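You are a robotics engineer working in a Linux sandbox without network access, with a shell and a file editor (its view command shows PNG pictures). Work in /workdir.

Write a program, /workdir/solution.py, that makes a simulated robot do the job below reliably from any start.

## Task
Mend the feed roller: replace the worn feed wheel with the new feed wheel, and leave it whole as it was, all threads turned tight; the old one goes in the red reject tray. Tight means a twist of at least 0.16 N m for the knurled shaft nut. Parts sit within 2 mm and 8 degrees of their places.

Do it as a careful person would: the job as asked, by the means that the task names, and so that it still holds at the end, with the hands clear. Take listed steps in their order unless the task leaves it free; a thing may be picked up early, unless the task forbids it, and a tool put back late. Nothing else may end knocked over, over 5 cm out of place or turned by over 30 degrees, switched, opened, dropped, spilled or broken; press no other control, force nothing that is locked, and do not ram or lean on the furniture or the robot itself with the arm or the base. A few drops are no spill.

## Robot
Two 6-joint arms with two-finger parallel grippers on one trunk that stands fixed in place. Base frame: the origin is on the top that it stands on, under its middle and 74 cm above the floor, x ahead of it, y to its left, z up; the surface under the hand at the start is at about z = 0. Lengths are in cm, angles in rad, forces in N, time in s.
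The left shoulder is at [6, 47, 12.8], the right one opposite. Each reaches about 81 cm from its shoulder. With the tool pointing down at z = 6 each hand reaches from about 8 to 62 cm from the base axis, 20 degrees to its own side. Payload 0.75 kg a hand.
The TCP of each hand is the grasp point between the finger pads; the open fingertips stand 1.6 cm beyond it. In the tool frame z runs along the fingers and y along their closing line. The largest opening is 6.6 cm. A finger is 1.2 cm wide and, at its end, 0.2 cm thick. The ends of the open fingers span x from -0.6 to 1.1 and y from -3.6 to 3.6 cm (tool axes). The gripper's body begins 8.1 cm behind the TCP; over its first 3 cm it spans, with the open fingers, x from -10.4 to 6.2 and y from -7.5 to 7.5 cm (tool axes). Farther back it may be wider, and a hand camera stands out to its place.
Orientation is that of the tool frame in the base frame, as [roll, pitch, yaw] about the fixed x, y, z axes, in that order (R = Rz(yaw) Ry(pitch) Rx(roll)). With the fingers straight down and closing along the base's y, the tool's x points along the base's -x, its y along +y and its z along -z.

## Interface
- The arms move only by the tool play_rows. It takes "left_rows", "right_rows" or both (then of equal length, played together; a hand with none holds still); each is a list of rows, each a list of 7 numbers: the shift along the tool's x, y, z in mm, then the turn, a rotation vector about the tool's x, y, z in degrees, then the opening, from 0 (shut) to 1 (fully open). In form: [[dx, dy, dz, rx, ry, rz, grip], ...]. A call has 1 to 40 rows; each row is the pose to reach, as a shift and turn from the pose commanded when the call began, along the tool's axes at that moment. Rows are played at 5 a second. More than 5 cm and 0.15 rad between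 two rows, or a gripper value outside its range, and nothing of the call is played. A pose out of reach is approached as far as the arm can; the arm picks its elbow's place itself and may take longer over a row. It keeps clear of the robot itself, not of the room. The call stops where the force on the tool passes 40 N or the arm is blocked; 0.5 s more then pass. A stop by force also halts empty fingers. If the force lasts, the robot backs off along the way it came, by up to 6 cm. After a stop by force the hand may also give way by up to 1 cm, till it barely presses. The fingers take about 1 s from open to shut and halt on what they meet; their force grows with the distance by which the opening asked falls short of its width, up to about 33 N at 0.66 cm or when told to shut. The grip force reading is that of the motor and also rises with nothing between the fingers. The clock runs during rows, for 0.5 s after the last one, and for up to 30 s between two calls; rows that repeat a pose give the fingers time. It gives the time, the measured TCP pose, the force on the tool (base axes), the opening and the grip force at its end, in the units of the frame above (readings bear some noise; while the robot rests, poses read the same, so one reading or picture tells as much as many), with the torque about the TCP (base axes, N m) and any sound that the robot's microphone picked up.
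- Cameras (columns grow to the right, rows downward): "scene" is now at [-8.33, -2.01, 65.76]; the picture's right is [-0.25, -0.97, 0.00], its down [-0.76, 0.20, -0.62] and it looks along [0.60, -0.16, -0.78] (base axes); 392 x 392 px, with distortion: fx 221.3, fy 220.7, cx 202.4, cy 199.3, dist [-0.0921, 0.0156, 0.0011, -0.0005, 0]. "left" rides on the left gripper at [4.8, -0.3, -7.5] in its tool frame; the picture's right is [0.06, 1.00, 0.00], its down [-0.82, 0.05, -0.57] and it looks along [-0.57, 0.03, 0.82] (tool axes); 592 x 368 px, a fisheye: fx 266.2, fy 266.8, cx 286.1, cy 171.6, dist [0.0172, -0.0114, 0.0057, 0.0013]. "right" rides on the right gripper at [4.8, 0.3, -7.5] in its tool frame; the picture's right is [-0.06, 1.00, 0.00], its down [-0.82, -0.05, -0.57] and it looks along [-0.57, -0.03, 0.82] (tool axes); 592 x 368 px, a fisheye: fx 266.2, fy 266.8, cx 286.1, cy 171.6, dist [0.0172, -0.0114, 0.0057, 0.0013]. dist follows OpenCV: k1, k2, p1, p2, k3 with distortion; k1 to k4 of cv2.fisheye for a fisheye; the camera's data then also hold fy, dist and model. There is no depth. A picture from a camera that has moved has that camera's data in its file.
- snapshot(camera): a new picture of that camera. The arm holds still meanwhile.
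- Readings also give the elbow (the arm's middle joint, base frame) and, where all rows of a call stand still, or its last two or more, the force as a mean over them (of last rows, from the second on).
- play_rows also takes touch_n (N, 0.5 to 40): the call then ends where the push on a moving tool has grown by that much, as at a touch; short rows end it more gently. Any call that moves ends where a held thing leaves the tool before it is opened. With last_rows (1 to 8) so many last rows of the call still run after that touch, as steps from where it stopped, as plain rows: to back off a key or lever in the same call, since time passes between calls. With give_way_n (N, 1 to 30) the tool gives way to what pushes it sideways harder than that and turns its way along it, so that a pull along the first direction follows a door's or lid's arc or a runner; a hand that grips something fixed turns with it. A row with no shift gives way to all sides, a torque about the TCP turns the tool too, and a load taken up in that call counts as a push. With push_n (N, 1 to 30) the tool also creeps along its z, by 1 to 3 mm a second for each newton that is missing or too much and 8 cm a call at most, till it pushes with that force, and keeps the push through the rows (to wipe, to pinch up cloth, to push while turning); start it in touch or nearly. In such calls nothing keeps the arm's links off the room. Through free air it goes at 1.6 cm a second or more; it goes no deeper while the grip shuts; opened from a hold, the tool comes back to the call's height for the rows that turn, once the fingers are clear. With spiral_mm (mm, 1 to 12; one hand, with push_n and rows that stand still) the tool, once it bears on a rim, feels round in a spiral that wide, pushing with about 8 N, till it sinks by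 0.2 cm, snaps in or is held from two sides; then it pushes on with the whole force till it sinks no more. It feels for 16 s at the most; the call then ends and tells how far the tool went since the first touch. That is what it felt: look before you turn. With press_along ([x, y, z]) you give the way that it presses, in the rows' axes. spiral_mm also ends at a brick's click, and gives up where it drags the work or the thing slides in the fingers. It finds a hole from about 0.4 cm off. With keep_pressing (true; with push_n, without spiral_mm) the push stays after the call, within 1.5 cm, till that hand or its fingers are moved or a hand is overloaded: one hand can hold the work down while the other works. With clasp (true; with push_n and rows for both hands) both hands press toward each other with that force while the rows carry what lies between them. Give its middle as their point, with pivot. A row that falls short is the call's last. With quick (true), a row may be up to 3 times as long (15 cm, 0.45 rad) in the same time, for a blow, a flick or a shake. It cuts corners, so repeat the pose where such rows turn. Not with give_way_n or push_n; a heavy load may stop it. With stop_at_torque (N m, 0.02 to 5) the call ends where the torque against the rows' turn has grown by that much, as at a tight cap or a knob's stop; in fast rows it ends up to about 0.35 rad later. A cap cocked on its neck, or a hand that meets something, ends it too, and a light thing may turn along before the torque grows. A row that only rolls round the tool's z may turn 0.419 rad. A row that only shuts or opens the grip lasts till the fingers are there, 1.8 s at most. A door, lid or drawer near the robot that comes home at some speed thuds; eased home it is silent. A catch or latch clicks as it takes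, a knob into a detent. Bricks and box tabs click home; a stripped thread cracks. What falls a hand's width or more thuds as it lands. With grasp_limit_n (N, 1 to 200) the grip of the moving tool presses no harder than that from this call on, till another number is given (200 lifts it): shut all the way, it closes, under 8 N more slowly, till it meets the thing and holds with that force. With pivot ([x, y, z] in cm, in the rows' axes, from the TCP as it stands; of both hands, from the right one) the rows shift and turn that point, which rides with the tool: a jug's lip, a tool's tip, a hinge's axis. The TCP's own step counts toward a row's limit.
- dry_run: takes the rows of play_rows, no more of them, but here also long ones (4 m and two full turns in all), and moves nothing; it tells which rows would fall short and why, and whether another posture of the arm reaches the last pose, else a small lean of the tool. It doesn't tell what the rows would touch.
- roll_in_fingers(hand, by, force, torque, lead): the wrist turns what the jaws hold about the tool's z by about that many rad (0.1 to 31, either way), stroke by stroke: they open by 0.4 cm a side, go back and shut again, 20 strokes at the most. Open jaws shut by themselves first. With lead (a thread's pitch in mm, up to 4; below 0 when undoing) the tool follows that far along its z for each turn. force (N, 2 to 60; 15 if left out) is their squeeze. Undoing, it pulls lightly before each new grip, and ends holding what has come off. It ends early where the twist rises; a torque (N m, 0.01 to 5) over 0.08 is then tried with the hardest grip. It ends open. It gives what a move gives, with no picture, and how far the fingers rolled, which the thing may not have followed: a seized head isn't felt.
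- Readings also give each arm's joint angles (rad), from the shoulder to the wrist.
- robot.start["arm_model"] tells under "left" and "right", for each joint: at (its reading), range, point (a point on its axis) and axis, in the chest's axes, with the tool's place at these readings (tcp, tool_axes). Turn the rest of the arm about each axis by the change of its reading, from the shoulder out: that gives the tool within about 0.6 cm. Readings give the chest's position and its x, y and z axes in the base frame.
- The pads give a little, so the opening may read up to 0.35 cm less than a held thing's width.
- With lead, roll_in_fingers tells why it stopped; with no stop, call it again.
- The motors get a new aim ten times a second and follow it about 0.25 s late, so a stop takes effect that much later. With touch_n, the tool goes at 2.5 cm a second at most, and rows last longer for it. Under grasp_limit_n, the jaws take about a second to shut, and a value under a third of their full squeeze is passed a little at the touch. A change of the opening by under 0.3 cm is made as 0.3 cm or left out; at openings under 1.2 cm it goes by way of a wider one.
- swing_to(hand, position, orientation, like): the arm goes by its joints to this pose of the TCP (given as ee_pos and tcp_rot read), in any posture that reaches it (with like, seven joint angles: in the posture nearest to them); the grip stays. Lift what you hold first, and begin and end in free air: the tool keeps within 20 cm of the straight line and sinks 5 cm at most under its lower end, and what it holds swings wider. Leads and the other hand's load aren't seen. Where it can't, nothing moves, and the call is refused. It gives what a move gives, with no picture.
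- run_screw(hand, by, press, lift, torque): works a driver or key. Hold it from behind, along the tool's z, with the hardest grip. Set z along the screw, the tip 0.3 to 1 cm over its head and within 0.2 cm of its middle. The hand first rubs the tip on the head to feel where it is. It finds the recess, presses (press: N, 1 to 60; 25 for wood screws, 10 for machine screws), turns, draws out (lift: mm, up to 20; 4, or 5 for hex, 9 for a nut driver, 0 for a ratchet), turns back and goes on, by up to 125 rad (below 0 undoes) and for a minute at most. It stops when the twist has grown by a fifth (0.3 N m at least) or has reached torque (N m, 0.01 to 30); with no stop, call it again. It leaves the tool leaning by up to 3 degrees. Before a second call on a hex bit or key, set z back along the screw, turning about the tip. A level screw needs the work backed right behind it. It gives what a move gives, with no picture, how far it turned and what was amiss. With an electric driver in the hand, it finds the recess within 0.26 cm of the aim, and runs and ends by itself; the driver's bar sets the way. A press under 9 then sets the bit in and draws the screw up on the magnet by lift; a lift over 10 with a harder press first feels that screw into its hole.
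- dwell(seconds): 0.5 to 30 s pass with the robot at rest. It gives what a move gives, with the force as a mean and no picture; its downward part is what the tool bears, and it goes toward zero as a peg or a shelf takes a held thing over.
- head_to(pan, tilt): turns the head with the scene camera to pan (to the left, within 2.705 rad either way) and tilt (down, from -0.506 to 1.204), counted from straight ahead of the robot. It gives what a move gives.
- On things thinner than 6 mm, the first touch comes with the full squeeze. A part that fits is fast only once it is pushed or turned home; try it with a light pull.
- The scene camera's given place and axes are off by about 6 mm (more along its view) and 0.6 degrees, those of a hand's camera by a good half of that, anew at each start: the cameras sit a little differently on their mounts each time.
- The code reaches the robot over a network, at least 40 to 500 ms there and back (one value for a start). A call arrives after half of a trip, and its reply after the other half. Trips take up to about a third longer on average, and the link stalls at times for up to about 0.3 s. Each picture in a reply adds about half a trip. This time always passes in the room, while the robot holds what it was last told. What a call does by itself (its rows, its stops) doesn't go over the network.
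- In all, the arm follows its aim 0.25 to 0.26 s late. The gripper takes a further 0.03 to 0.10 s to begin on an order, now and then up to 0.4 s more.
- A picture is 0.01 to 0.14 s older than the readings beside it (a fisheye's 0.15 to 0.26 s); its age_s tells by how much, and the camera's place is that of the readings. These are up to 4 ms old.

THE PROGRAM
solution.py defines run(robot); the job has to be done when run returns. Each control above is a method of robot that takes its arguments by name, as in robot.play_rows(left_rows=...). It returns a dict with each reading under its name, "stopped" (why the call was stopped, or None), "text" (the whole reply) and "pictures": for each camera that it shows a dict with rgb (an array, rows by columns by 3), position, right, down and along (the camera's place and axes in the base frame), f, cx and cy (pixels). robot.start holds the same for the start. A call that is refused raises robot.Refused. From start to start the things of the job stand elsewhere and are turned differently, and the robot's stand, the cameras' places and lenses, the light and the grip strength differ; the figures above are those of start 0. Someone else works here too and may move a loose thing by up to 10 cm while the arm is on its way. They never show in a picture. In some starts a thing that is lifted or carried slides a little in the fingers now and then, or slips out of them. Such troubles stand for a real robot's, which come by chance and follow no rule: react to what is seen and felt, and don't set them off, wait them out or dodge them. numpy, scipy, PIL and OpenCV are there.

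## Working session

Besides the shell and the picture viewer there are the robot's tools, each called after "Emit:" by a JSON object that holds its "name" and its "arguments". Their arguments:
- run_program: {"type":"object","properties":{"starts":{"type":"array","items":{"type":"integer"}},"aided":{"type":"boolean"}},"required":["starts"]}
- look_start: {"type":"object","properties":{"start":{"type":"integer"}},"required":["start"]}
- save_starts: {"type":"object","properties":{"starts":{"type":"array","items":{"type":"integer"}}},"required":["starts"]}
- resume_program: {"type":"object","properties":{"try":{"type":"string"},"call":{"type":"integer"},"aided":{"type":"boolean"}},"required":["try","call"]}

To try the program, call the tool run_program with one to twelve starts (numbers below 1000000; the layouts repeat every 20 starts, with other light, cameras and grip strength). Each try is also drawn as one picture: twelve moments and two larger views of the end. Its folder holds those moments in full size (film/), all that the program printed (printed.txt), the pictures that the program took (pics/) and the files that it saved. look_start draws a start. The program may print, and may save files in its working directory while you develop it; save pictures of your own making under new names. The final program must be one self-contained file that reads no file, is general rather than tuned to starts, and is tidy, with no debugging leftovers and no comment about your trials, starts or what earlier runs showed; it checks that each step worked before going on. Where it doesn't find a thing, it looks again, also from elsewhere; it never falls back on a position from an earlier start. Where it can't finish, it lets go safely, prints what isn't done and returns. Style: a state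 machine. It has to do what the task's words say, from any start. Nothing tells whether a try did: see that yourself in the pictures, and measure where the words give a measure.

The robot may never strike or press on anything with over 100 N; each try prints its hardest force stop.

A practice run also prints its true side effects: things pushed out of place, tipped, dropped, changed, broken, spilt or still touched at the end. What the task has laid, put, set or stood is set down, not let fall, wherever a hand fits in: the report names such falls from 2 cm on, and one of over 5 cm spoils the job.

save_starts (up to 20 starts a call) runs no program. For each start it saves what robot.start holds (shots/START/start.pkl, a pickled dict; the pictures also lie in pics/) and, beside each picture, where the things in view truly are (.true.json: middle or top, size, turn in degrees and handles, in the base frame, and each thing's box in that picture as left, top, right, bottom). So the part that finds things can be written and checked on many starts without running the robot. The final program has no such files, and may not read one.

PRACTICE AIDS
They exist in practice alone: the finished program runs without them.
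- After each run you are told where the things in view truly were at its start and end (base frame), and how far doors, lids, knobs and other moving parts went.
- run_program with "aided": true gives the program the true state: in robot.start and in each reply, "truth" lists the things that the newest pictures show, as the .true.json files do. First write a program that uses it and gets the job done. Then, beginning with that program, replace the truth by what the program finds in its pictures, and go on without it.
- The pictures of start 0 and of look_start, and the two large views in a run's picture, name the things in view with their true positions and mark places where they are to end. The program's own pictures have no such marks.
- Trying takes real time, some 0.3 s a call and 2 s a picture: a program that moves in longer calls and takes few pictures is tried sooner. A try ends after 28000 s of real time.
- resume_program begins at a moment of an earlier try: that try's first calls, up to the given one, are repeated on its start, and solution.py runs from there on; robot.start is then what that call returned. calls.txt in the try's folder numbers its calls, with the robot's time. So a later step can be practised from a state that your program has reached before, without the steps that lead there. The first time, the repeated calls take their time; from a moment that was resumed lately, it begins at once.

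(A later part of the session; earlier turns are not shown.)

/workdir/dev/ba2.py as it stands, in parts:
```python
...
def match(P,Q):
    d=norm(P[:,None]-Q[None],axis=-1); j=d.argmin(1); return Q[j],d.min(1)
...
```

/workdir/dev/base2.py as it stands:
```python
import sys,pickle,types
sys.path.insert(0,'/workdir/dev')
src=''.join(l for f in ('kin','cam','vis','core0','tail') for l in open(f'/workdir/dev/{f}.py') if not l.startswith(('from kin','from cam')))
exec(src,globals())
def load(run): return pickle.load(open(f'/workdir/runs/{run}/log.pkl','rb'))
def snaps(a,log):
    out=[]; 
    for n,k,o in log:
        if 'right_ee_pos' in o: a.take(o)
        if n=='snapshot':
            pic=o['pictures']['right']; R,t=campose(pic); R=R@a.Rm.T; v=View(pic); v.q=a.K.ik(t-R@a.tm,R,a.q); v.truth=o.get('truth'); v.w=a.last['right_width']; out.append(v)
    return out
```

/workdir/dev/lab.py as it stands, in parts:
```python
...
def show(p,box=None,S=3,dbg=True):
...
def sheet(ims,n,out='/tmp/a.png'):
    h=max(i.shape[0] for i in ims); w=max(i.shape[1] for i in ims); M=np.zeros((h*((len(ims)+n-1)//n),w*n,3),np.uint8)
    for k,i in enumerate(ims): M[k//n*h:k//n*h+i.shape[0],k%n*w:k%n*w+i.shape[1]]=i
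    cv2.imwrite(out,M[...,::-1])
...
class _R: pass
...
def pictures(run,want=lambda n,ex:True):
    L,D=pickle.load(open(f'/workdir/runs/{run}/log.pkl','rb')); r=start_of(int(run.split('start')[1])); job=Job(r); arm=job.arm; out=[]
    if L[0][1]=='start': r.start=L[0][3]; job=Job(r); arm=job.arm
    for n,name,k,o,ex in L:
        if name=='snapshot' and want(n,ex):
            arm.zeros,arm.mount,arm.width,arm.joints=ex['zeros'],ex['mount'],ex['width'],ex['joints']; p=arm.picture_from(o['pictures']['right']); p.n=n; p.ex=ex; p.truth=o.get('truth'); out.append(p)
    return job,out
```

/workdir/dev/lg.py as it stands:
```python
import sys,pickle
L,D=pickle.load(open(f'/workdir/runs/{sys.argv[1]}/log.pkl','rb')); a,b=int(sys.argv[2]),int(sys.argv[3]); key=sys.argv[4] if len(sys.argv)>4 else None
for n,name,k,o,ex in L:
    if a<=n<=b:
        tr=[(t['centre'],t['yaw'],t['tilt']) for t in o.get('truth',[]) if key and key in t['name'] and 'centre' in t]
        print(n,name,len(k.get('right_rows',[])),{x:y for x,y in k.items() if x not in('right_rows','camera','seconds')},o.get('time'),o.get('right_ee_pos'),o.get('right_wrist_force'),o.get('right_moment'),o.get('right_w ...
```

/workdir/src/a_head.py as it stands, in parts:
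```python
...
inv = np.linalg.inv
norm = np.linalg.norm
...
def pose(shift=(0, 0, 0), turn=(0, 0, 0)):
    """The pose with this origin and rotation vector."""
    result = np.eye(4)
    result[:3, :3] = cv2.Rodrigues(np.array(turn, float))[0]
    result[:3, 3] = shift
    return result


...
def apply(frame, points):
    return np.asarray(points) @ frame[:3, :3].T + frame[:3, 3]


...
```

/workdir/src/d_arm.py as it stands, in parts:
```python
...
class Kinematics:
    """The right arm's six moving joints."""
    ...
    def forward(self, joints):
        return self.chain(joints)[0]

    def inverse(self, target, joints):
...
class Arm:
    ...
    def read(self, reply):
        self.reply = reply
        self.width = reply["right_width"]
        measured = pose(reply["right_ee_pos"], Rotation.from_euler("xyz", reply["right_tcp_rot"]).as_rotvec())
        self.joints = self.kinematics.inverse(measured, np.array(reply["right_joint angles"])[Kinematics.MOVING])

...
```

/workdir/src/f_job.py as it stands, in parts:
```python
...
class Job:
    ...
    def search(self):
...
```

View /tmp/a.png

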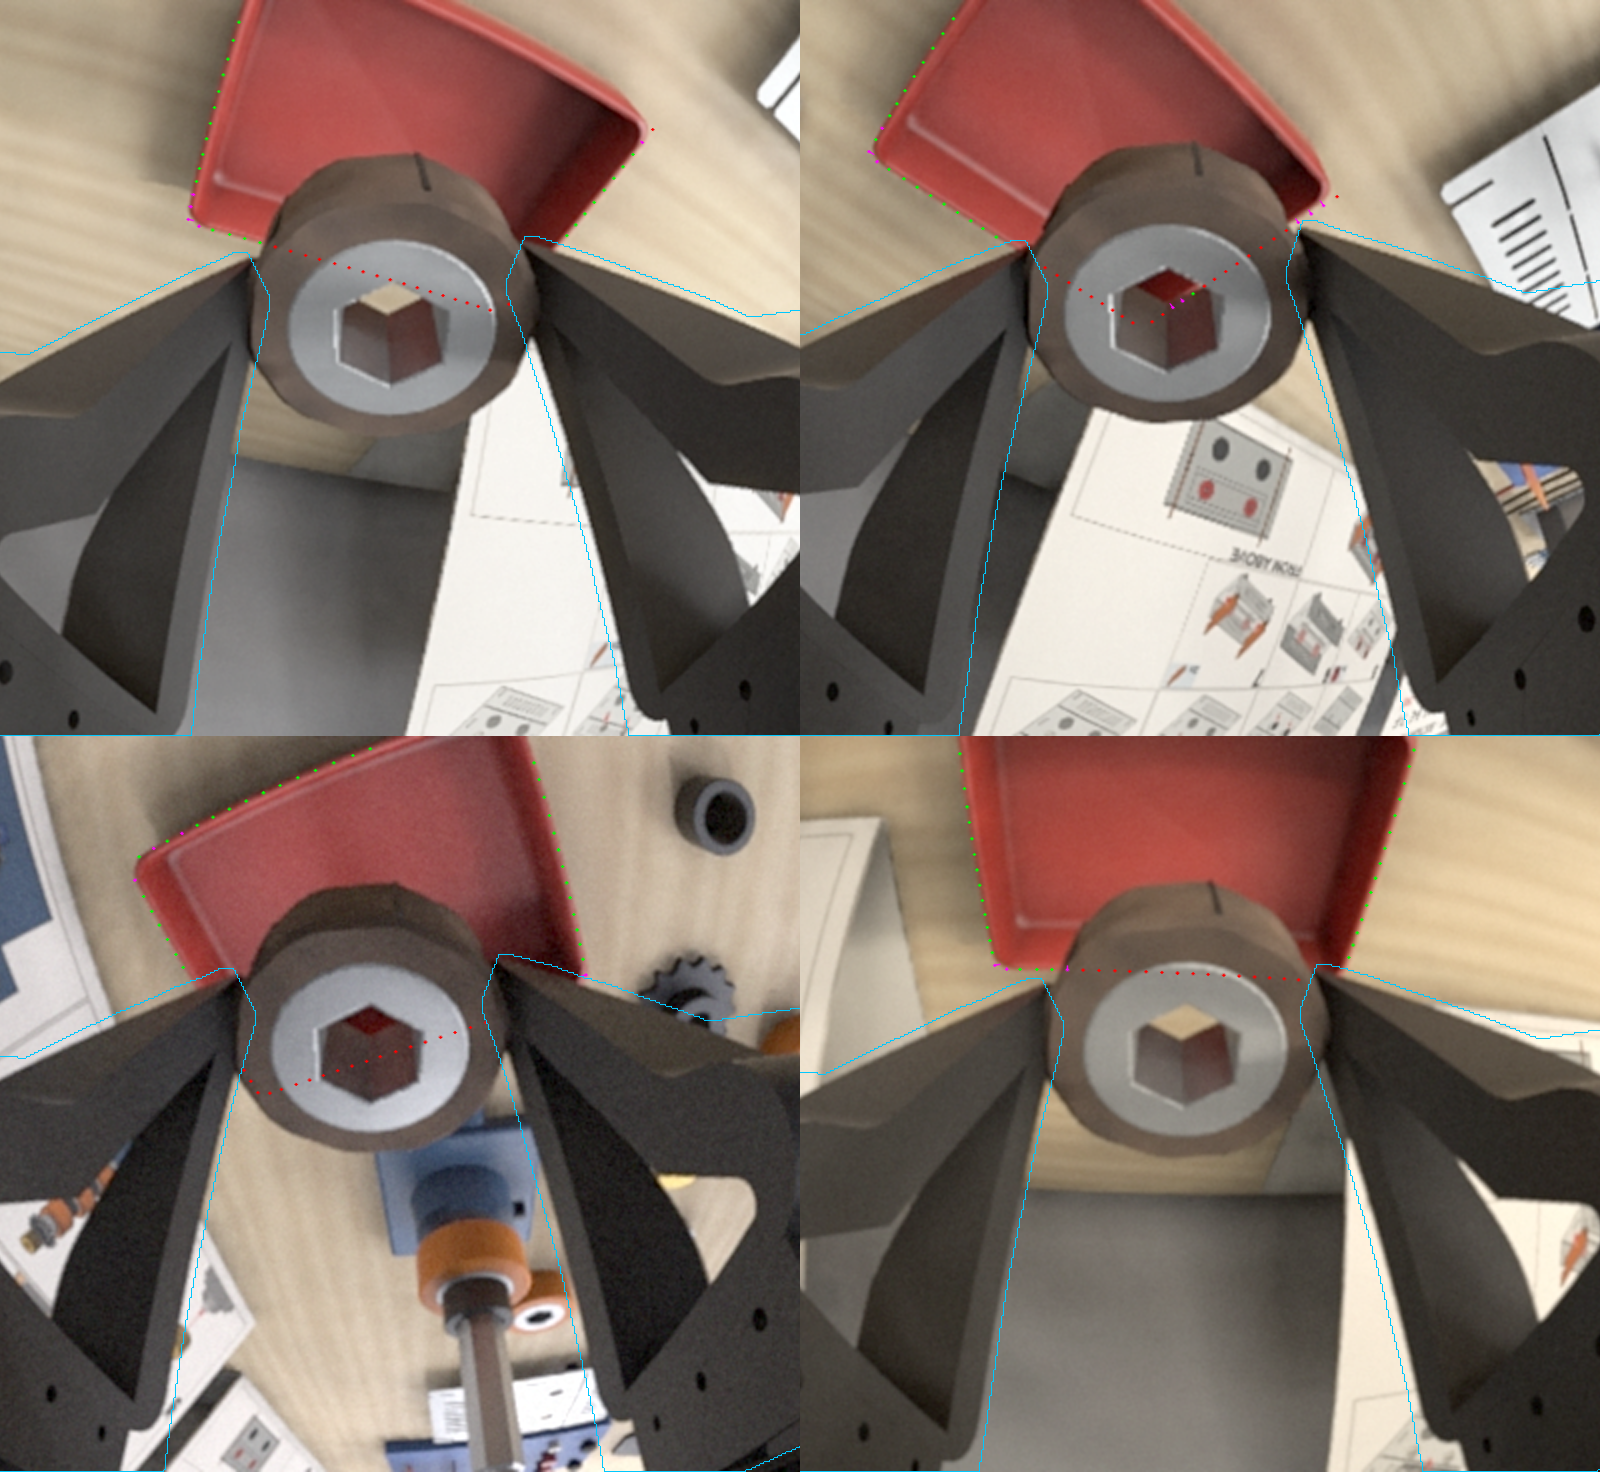

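```bash
cd /workdir; grep -h " lying " runs/021_*/printed.txt | grep -v -E "tray|worn" | python3 -c "
import sys,re,collections,numpy as np
D=collections.defaultdict(list)
for l in sys.stdin:
    m=re.match(r'(\d+) lying (.*?) (\d\.\d+) (\d+) .*err \[(.*?)\]',l)
    if m and int(m[1])>40:
        e=np.array(m[5].split(),float); D[m[2],np.linalg.norm(e)<0.6].append((float(m[3]),int(m[4])))
for k in sorted(D): a=np.array(D[k]); print(k,len(a),np.percentile(a[:,0],[0,10,50,100]),np.percentile(a[:,1],[0,50,100]))
"
cat > /tmp/t.py <<'E'
exec(open('/workdir/dev/lab.py').read())
import re
ims=[]
for run in ('021_start21','021_start26'):
    txt=open(f'/workdir/runs/{run}/printed.txt').read()
    L,D=pickle.load(open(f'/workdir/runs/{run}/log.pkl','rb'))
    for pat in (r'(\d+) lying spacer',r'(\d+) lying nut',r'(\d+) lying sprocket',r'(\d+) hold spacer',r'seat.*\n(\d+) hold feed',r'seat.*\n(\d+) hold spacer'):
        n=int(re.search(pat,txt)[1]); job,P=pictures(run,lambda k,ex:k==n); p=P[0]; p.debug=[d for d in D if d[0]==n][-1][2]
        c=p.debug[0].mean(0); h=45 if 'lying' in pat and 'spro' not in pat else 90; c=np.clip(c,h,None)
        ims.append(cv2.resize(show(p,(c[0]-h,c[1]-h,c[0]+h,c[1]+h),int(360/2/h*1.0)),(360,360)))
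sheet(ims,4)
E
python3 /tmp/t.py
```

```text
('bearing', np.False_) 6 [0.08  0.095 0.16  0.21 ] [ 7.  10.5 18. ]
('bearing', np.True_) 25 [0.75  0.868 0.96  1.   ] [63. 81. 84.]
('feed wheel', np.False_) 1 [0. 0. 0. 0.] [0. 0. 0.]
('feed wheel', np.True_) 34 [0.82  0.863 0.91  0.99 ] [63. 73. 82.]
('nut', np.False_) 3 [0.36  0.364 0.38  0.59 ] [ 9. 18. 27.]
('nut', np.True_) 22 [0.57 0.6  0.66 0.9 ] [25.  30.5 42. ]
('spacer', np.True_) 23 [0.56  0.572 0.61  0.7  ] [36. 40. 44.]
('sprocket', np.True_) 20 [0.72  0.797 0.87  0.98 ] [ 98.  117.5 134. ]
```

View /tmp/a.png

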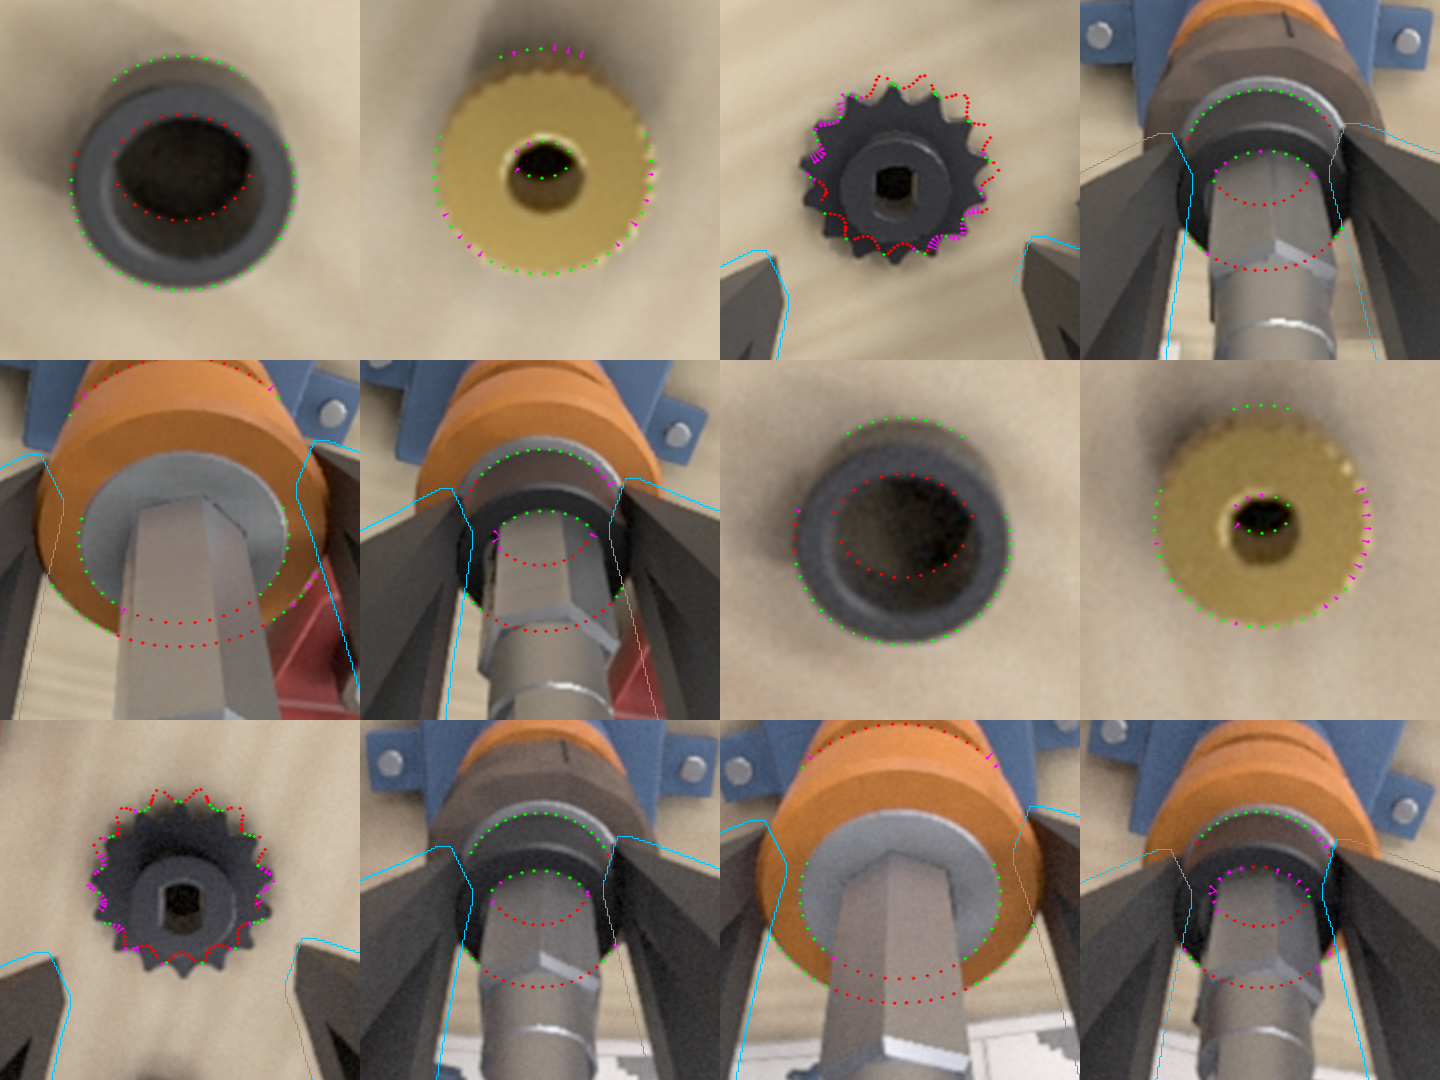

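```bash
cd /workdir; cat > dev/holds.py <<'E'
exec(open('/workdir/dev/lab.py').read())
KEY={'nut':'shaft nut','worn feed wheel':'worn'}
def truepos(o,ex,b,near):
    key=KEY.get(ex['part'],ex['part']); c=[t for t in o.get('truth',[]) if key in t['name'] and 'centre' in t and ('worn' in key or 'worn' not in t['name'])]
    if not c: return None
    P=[apply(ex['roller'],np.array(t['centre'])-b) for t in c]; i=int(np.argmin([norm(p-near) for p in P])); return P[i],c[i]
rows=[]
for run in sys.argv[1:]:
    L,D=pickle.load(open(f'/workdir/runs/{run}/log.pkl','rb')); r=_R(); r.start=L[0][3]; K=Kinematics(r.start)
    b=np.array([34.6,-19.5,0]) if int(run.split('start')[1])%20 in (2,9) else np.array([39.6,-14.5,0]); prev=None; last=None
    for i,(n,name,k,o,ex) in enumerate(L[1:],1):
        if 'right_ee_pos' not in o or not ex.get('part'): continue
        m=pose(o['right_ee_pos'],Rotation.from_euler('xyz',o['right_tcp_rot']).as_rotvec()); T=K.forward(K.inverse(m,ex['joints'])+ex['zeros'])
        t=truepos(o,ex,b,apply(T,(0,0,1.2)))
        if t is None: continue
        h=apply(inv(T),t[0]); shut=name=='play_rows' and k['right_rows'][0]==[0,0,0,0,0,0,0]
        if shut and ex['state']=='FETCH' and norm(h)<3: rows.append((ex['part'],prev,h,o['right_width'],run,n))
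        if ex['hold'] is not None and o['right_width']>2 and o['right_finger_force']>20 and name=='dwell' or shut:
            if not shut and last is not None and norm(h-last[0])>0.28: print('slide',run,n,ex['state'],ex['part'],last[0],'->',h,'tilt',t[1]['tilt'],o['right_width'])
            last=(h,)
        prev=h
for p in sorted({r[0] for r in rows}):
    print(p); print('  '+' | '.join(f"{r[1][0]:.2f}>{r[2][0]:.2f} y{r[1][1]:.1f} w{r[3]}" for r in sorted((r for r in rows if r[0]==p),key=lambda r:r[1][0])))
E
python3 dev/holds.py $(ls runs | grep 021_)
```

```text
slide 021_start21 112 PARK bearing [ 0.052 -0.086  1.768] -> [-0.019 -0.087  1.089] tilt 1 3.39
slide 021_start22 320 SCREW_ON nut [-0.016  0.143  1.224] -> [-0.034 -0.084  1.421] tilt 5 2.82
slide 021_start23 115 PARK bearing [ 0.09  -0.056  1.625] -> [-0.208  0.035  1.121] tilt 1 3.38
slide 021_start24 208 PUT_ON feed wheel [0.043 0.069 1.129] -> [ 0.101 -0.023  1.616] tilt 5 4.73
slide 021_start29 114 PARK bearing [-0.055  0.044  1.685] -> [ 0.02  -0.015  1.208] tilt 1 3.39
bearing
  -0.17>-0.18 y-0.0 w3.15 | -0.13>-0.12 y-0.0 w3.16 | -0.13>-0.13 y0.0 w3.39 | -0.12>-0.16 y-0.0 w3.15 | -0.08>-0.06 y0.1 w3.37 | -0.03>-0.10 y0.0 w3.38 | -0.01>0.01 y-0.1 w3.13 | -0.01>0.01 y0.1 w3.38 | 0.01>-0.01 y-0.1 w3.37 | 0.03>-0.17 y-0.0 w3.22
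feed wheel
  -0.14>-0.14 y0.1 w4.76 | -0.13>-0.10 y-0.1 w4.75 | -0.09>-0.08 y0.0 w4.76 | -0.04>-0.06 y0.0 w4.83 | -0.03>0.04 y0.1 w4.91 | -0.03>0.10 y0.1 w4.91 | -0.03>0.03 y0.1 w4.85 | -0.02>0.06 y0.1 w4.86 | -0.01>-0.00 y0.0 w4.87 | -0.00>-0.00 y-0.0 w4.8 | 0.01>-0.08 y-0.1 w4.77 | 0.03>0.02 y-0.0 w4.75 | 0.03>0.04 y0.0 w4.88 | 0.04>-0.00 y0.0 w4.77 | 0.04>0.05 y0.0 w4.84 | 0.04>0.07 y0.1 w4.73 | 0.06>0.15 y-0.1 w4.87 | 0.07>0.04 y-0.1 w4.86 | 0.09>0.07 y0.0 w4.85 | 0.17>0.09 y-0.0 w4.79 | 0.20>0.26 y-0.0 w4.89
nut
  -0.15>-0.12 y0.1 w2.83 | -0.05>-0.09 y0.1 w2.83 | -0.04>-0.07 y0.0 w2.9 | -0.04>-0.04 y0.1 w2.9 | -0.02>0.04 y0.2 w2.84 | 0.03>0.15 y0.0 w2.9 | 0.04>0.09 y-0.1 w2.81 | 0.06>0.02 y-0.0 w2.82 | 0.09>0.06 y0.0 w2.82
spacer
  -0.05>-0.09 y0.1 w2.88 | -0.04>-0.10 y0.1 w2.86 | -0.03>-0.03 y0.1 w2.89 | 0.01>-0.00 y-0.1 w2.86 | 0.02>0.08 y0.1 w2.86 | 0.03>0.05 y0.1 w2.87 | 0.07>0.09 y-0.0 w2.87 | 0.08>0.15 y0.1 w2.88 | 0.08>0.07 y0.0 w2.88 | 0.10>0.07 y-0.1 w2.88
sprocket
  -0.11>-0.15 y0.1 w2.88 | -0.06>-0.07 y0.0 w2.9 | -0.03>0.03 y0.1 w2.9 | -0.03>0.02 y0.0 w2.88 | 0.00>-0.03 y0.1 w2.88 | 0.00>0.05 y-0.0 w2.89 | 0.02>-0.00 y-0.1 w2.88 | 0.09>0.08 y-0.0 w2.9
```

```bash
cd /workdir; sed -i "s/y{r\[1\]\[1\]:.1f} w/z{r[1][2]:.2f}>{r[2][2]:.2f} w/; s/and ex\['state'\]=='FETCH' and norm(h)<3/and ex['state'] in('FETCH','TAKE_OFF') and norm(h)<3 and ex['part']=='bearing'/; s/key=lambda r:r\[1\]\[0\]/key=lambda r:r[2][2]/" dev/holds.py; python3 dev/holds.py $(ls runs | grep 021_) | tail -1; grep -A14 "PUT_ON feed wheel" runs/021_start24/printed.txt | head -16 | cut -c1-190; python3 dev/lg.py 021_start24 188 208 'feed wheel' | cut -c1-130 | head -0; grep -E "FETCH bearing" -A4 runs/021_*/printed.txt | grep hold | cut -c1-170
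```

```text
  -0.12>-0.16 z1.26>1.08 w3.15 | -0.01>0.01 z1.28>1.09 w3.38 | -0.01>0.01 z1.25>1.11 w3.38 | 0.03>-0.17 z1.30>1.13 w3.22 | -0.03>-0.10 z1.31>1.17 w3.38 | 0.01>-0.01 z1.24>1.17 w3.37 | -0.13>-0.12 z1.22>1.20 w3.16 | -0.06>-0.04 z1.32>1.20 w3.39 | -0.02>-0.05 z1.25>1.22 w3.37 | -0.08>-0.06 z1.36>1.25 w3.37 | -0.17>-0.18 z1.23>1.26 w3.15 | 0.06>0.05 z1.29>1.29 w3.38 | -0.01>-0.01 z1.39>1.30 w3.39 | 0.04>0.02 z1.37>1.31 w3.38 | -0.13>-0.13 z1.32>1.34 w3.39 | 0.05>0.03 z1.40>1.37 w3.36 | 0.07>0.05 z1.34>1.37 w3.39 | -0.01>0.01 z1.41>1.40 w3.13 | -0.05>-0.03 z1.46>1.48 w3.39
== 206 PUT_ON feed wheel t=413.1 real=473
209 hold feed wheel 0.34 25 [-0.09 -0.23 21.05] yaw -62.6 tilt [-0.2   0.08] H [0.12 0.02 1.03] err [-0.09 -0.13  0.55] yawerr -2.6 ttilt 5
209 sight 0.92 76 tip [-0.08  0.05  0.07]
211 step 17.45 part [-0.02  0.03 19.11] yaw -60.1 F [2.3, 2.5, 5.8] Mz -0.01 w 4.73   err [-0.02  0.13  0.41] yawerr -0.1 ttilt 4
212   felt part [-0.01  0.13 17.92] yaw -60.1 F [6.4, 7.9, 0.6] Mz 0.05 w 4.73   err [0.09 0.13 0.42] yawerr -0.1 ttilt 5
213 step 14.75 part [ 0.08  0.17 16.02] yaw -60.0 F [0.8, -0.5, 9.4] Mz 0.02 w 4.73   err [0.08 0.07 0.42] yawerr 0.0 ttilt 4
214   felt part [ 0.07  0.14 15.51] yaw -60.0 F [8.2, 8.8, 1.9] Mz -0.01 w 4.73   err [0.07 0.14 0.41] yawerr 0.0 ttilt 3
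215 seat part [ 0.04  0.13 10.02] yaw -59.8 F [-3.4, -4.6, 16.6] Mz 0.09 w 4.73   err [0.04 0.13 0.42] yawerr 0.2 ttilt 1
217 hold feed wheel 0.43 32 [0.04 0.02 9.59] yaw -46.5 tilt [0.17 0.72] H [0.02 0.02 1.54] err [ 0.04  0.02 -0.01] yawerr 13.5 ttilt 1
== 219 CHOOSE feed wheel t=443.6 real=499
== 219 FETCH spacer t=443.6 real=499
219 plan spacer (np.float64(1.7382006122008506), np.float64(1.433120603135142), np.float64(0.0)) 
223 lying spacer 0.62 40 [  5.9  -16.78   0.76] yaw 77.9 tilt [-0.   -0.01]  err [ 0.1   0.02 -0.04] yawerr 0.0 ttilt 0
229 hold spacer 0.97 57 [  6.02 -16.89   3.96] yaw 77.6 tilt [-0.41  0.31] H [-0.05  0.    1.03] err [ 0.12  0.01 -0.04] yawerr 0.0 ttilt 0
== 229 PUT_ON spacer t=458.6 real=510
--
runs/021_start21/printed.txt-257 hold bearing 0.77 61 [  3.12 -14.44   3.32] yaw -7.8 tilt [-0.35  0.53] H [-0.03  0.01  1.49] err [-0.08  0.06 -0.18] yawerr 0.0 ttilt 0
runs/021_start21/printed.txt-277 hold bearing 0.86 64 [  3.49 -11.93   3.42] yaw 0.6 tilt [-0.02  0.2 ] H [-0.06 -0.01  1.38] err [-0.01  0.07 -0.08] yawerr 0.0 ttilt 0
runs/021_start22/printed.txt-261 hold bearing 0.54 42 [-10.63  -6.91   3.76] yaw 105.2 tilt [ 0.9  -0.42] H [0.13 0.02 1.16] err [ 0.07 -0.11  0.16] yawerr 0.0 ttilt 0
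runs/021_start23/printed.txt-252 hold bearing 0.50 39 [-11.44  -4.84   3.66] yaw 107.7 tilt [ 0.53 -1.27] H [0.06 0.01 1.18] err [ 0.06 -0.04  0.06] yawerr 0.0 ttilt 0
runs/021_start24/printed.txt-270 hold bearing 0.74 55 [-10.52  -5.99   3.51] yaw 105.1 tilt [-0.24  0.35] H [-0.08  0.02  1.37] err [-0.02  0.01 -0.09] yawerr 0.0 ttilt 0
runs/021_start26/printed.txt-246 hold bearing 0.64 50 [-13.9    7.59   3.62] yaw 60.5 tilt [-0.02 -1.19] H [-0.05  0.05  1.21] err [ 0.1  -0.01 -0.08] yawerr 0.0 ttilt 0
runs/021_start28/printed.txt-256 hold bearing 0.74 56 [ -7.88 -11.85   3.77] yaw -0.2 tilt [ 0.28 -0.01] H [-0.28  0.08  1.17] err [ 0.02 -0.05 -0.03] yawerr 0.0 ttilt 0
runs/021_start30/printed.txt-255 hold bearing 0.76 60 [-11.03 -11.7    3.6 ] yaw 39.2 tilt [-0.62 -0.78] H [-0.05  0.03  1.29] err [-0.03  0.1  -0.1 ] yawerr 0.0 ttilt 1
runs/021_start33/printed.txt-243 hold bearing 0.77 56 [ -4.4  -12.1    3.59] yaw -29.5 tilt [0.01 0.04] H [-0.03  0.05  1.24] err [-0.1   0.1  -0.11] yawerr 0.0 ttilt 0
```

```bash
cd /workdir; cp solution.py /tmp/sol_dev_021.py; cat > solution.py <<'E'
import math
def run(robot):
    def yaw(o): return [(t['yaw'], t['centre'][2]) for t in o.get('truth', []) if 'shaft nut' in t['name'] and 'centre' in t]
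    def step(a, g=0, show=True):
        o = robot.play_rows(right_rows=[[0, 0, 0, 0, 0, math.degrees(a), g]])
        d = [robot.dwell(seconds=0.5) for _ in range(2)]
        if show: print(round(o['right_joint angles'][6], 2), o['right_moment'][2], [x['right_moment'][2] for x in d], yaw(o)[0][0], o['right_width'], o.get('heard', ''), (o['stopped'] or '')[:30])
    for k in range(14): step(-0.06, show=k % 2)
    print('fwd')
    for k in range(34): step(0.04)
E
```

```text
(no output)
```

Emit:
{"name": "resume_program", "arguments": {"try": "021_start28", "call": 342, "aided": true}}

```text
start 28: the program ran to its end; ended at 787 s after 144 calls; force stops 0; side effects: roll nut is still touched; picture: runs/022_start28/film.png
truly, at the start (base frame, cm): feed wheel middle [39.6, -14.5, 5.6], turned -90.0 degrees; wheel spacer middle [39.6, -14.5, 7.6], turned -90.0 degrees; feed wheel middle [43.1, -3.5, 1.2], turned 111.0 degrees; wheel spacer middle [39.6, -14.5, 11.6], turned -90.0 degrees; feed wheel middle [39.6, -14.5, 13.6], turned -90.0 degrees; ball bearing middle [39.6, -14.5, 15.4], turned -90.0 degrees; chain sprocket middle [39.6, -14.5, 16.8], turned -90.0 degrees; knurled shaft nut middle [39.6, -14.5, 18.3], turned -90.0 degrees; worn feed wheel middle [39.6, -14.5, 9.6], turned -90.0 degrees; red reject tray top [44.9, -28.3, 0.4], turned -63.0 degrees; rail thumb nut middle [28.6, 41.5, 2.7], turned -90.0 degrees; terminal rail middle [34.1, 39.0, 3.1], turned -90.0 degrees; rail thumb nut middle [28.6, 36.5, 2.7], turned -90.0 degrees; housing end plate middle [40.6, 39.0, 3.4], turned -90.0 degrees; cable grommet middle [23.9, 34.0, 2.7], turned -90.0 degrees; housing parts board middle [35.1, 39.0, 1.3], turned -90.0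 degrees
truly, at the end (base frame, cm): feed wheel middle [39.6, -14.5, 5.6], turned -90.0 degrees; wheel spacer middle [39.6, -14.5, 7.6], turned -90.0 degrees; feed wheel middle [39.6, -14.5, 9.6], turned 90.0 degrees; wheel spacer middle [39.6, -14.4, 11.6], turned -75.0 degrees; feed wheel middle [39.6, -14.5, 13.6], turned -90.0 degrees; ball bearing middle [39.6, -14.5, 15.4], turned -83.0 degrees; chain sprocket middle [39.6, -14.5, 16.8], turned -92.0 degrees; knurled shaft nut middle [39.6, -14.5, 18.3], turned 62.0 degrees; worn feed wheel middle [45.0, -28.0, 1.6], turned -93.0 degrees; red reject tray top [44.9, -28.3, 0.4], turned -63.0 degrees; reject tray middle [44.9, -28.3, 1.5], turned -63.0 degrees; rail thumb nut middle [28.6, 41.5, 2.7], turned -90.0 degrees; terminal rail middle [34.1, 39.0, 3.1], turned -90.0 degrees; rail thumb nut middle [28.6, 36.5, 2.7], turned -90.0 degrees; housing end plate middle [40.6, 39.0, 3.4], turned -90.0 degrees; feed roller leaflet middle [66.1, -33.7, 13.3], turned -93.0 degrees
truly, parts that move: housing front flange turns from 0 (shut) to 110 (open) degrees: -0 at the start, -0 to -0 on the way, -0 at the end; housing rear flange turns from 0 (shut) to 110 (open) degrees: -0 at the start, -0 to -0 on the way, -0 at the end
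-0.47 -0.14 [-0.12, -0.14] 84.0 2.83  
-0.59 -0.09 [-0.06, -0.02] 91.0 2.83  
-0.71 -0.04 [-0.03, -0.01] 98.0 2.83  
-0.84 -0.04 [0.01, -0.01] 105.0 2.83  
-0.95 -0.07 [-0.07, -0.03] 111.0 2.83  
-1.07 -0.04 [-0.06, -0.04] 118.0 2.83  
-1.19 -0.05 [-0.02, -0.05] 125.0 2.83  
fwd
-1.18 0.0 [0.07, 0.07] 124.0 2.83  
-1.13 0.06 [0.08, 0.05] 122.0 2.83  
-1.09 0.04 [0.05, 0.08] 119.0 2.83  
-1.05 0.07 [0.03, 0.06] 117.0 2.83  
-1.01 0.04 [0.06, 0.02] 114.0 2.83  
-0.97 0.04 [0.06, 0.02] 112.0 2.83  
-0.93 0.03 [0.06, 0.07] 110.0 2.83  
-0.9 0.0 [0.03, 0.03] 108.0 2.83  
-0.85 0.03 [0.04, 0.04] 105.0 2.83  
-0.81 0.02 [0.03, 0.03] 103.0 2.83  
-0.77 0.05 [0.06, 0.06] 101.0 2.83  
-0.73 0.04 [0.01, 0.05] 98.0 2.83  
-0.69 0.04 [0.07, 0.07] 96.0 2.83  
-0.65 0.04 [0.03, -0.01] 94.0 2.83  
-0.61 0.04 [0.04, 0.01] 92.0 2.83  
-0.57 0.07 [0.08, 0.02] 89.0 2.83  
-0.54 0.12 [0.09, 0.08] 87.0 2.83  
-0.5 0.1 [0.1, 0.11] 85.0 2.83  
-0.46 0.16 [0.14, 0.14] 83.0 2.83  
-0.43 0.18 [0.18, 0.16] 81.0 2.83  
-0.38 0.19 [0.19, 0.25] 79.0 2.83  
-0.34 0.26 [0.21, 0.21] 76.0 2.83  
-0.31 0.26 [0.26, 0.23] 74.0 2.83  
-0.27 0.25 [0.27, 0.28] 72.0 2.83  
-0.23 0.28 [0.25, 0.28] 70.0 2.83  
-0.19 0.33 [0.29, 0.27] 68.0 2.83  
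-0.15 0.33 [0.31, 0.32] 66.0 2.83  
-0.11 0.33 [0.3, 0.31] 64.0 2.83  
-0.07 0.34 [0.31, 0.36] 62.0 2.83  
-0.05 0.43 [0.45, 0.43] 62.0 2.83  
-0.0 0.53 [0.49, 0.48] 62.0 2.84  
0.03 0.55 [0.5, 0.45] 62.0 2.86  
0.07 0.53 [0.46, 0.47] 62.0 2.88  
0.12 0.43 [0.41, 0.42] 62.0 2.9
```

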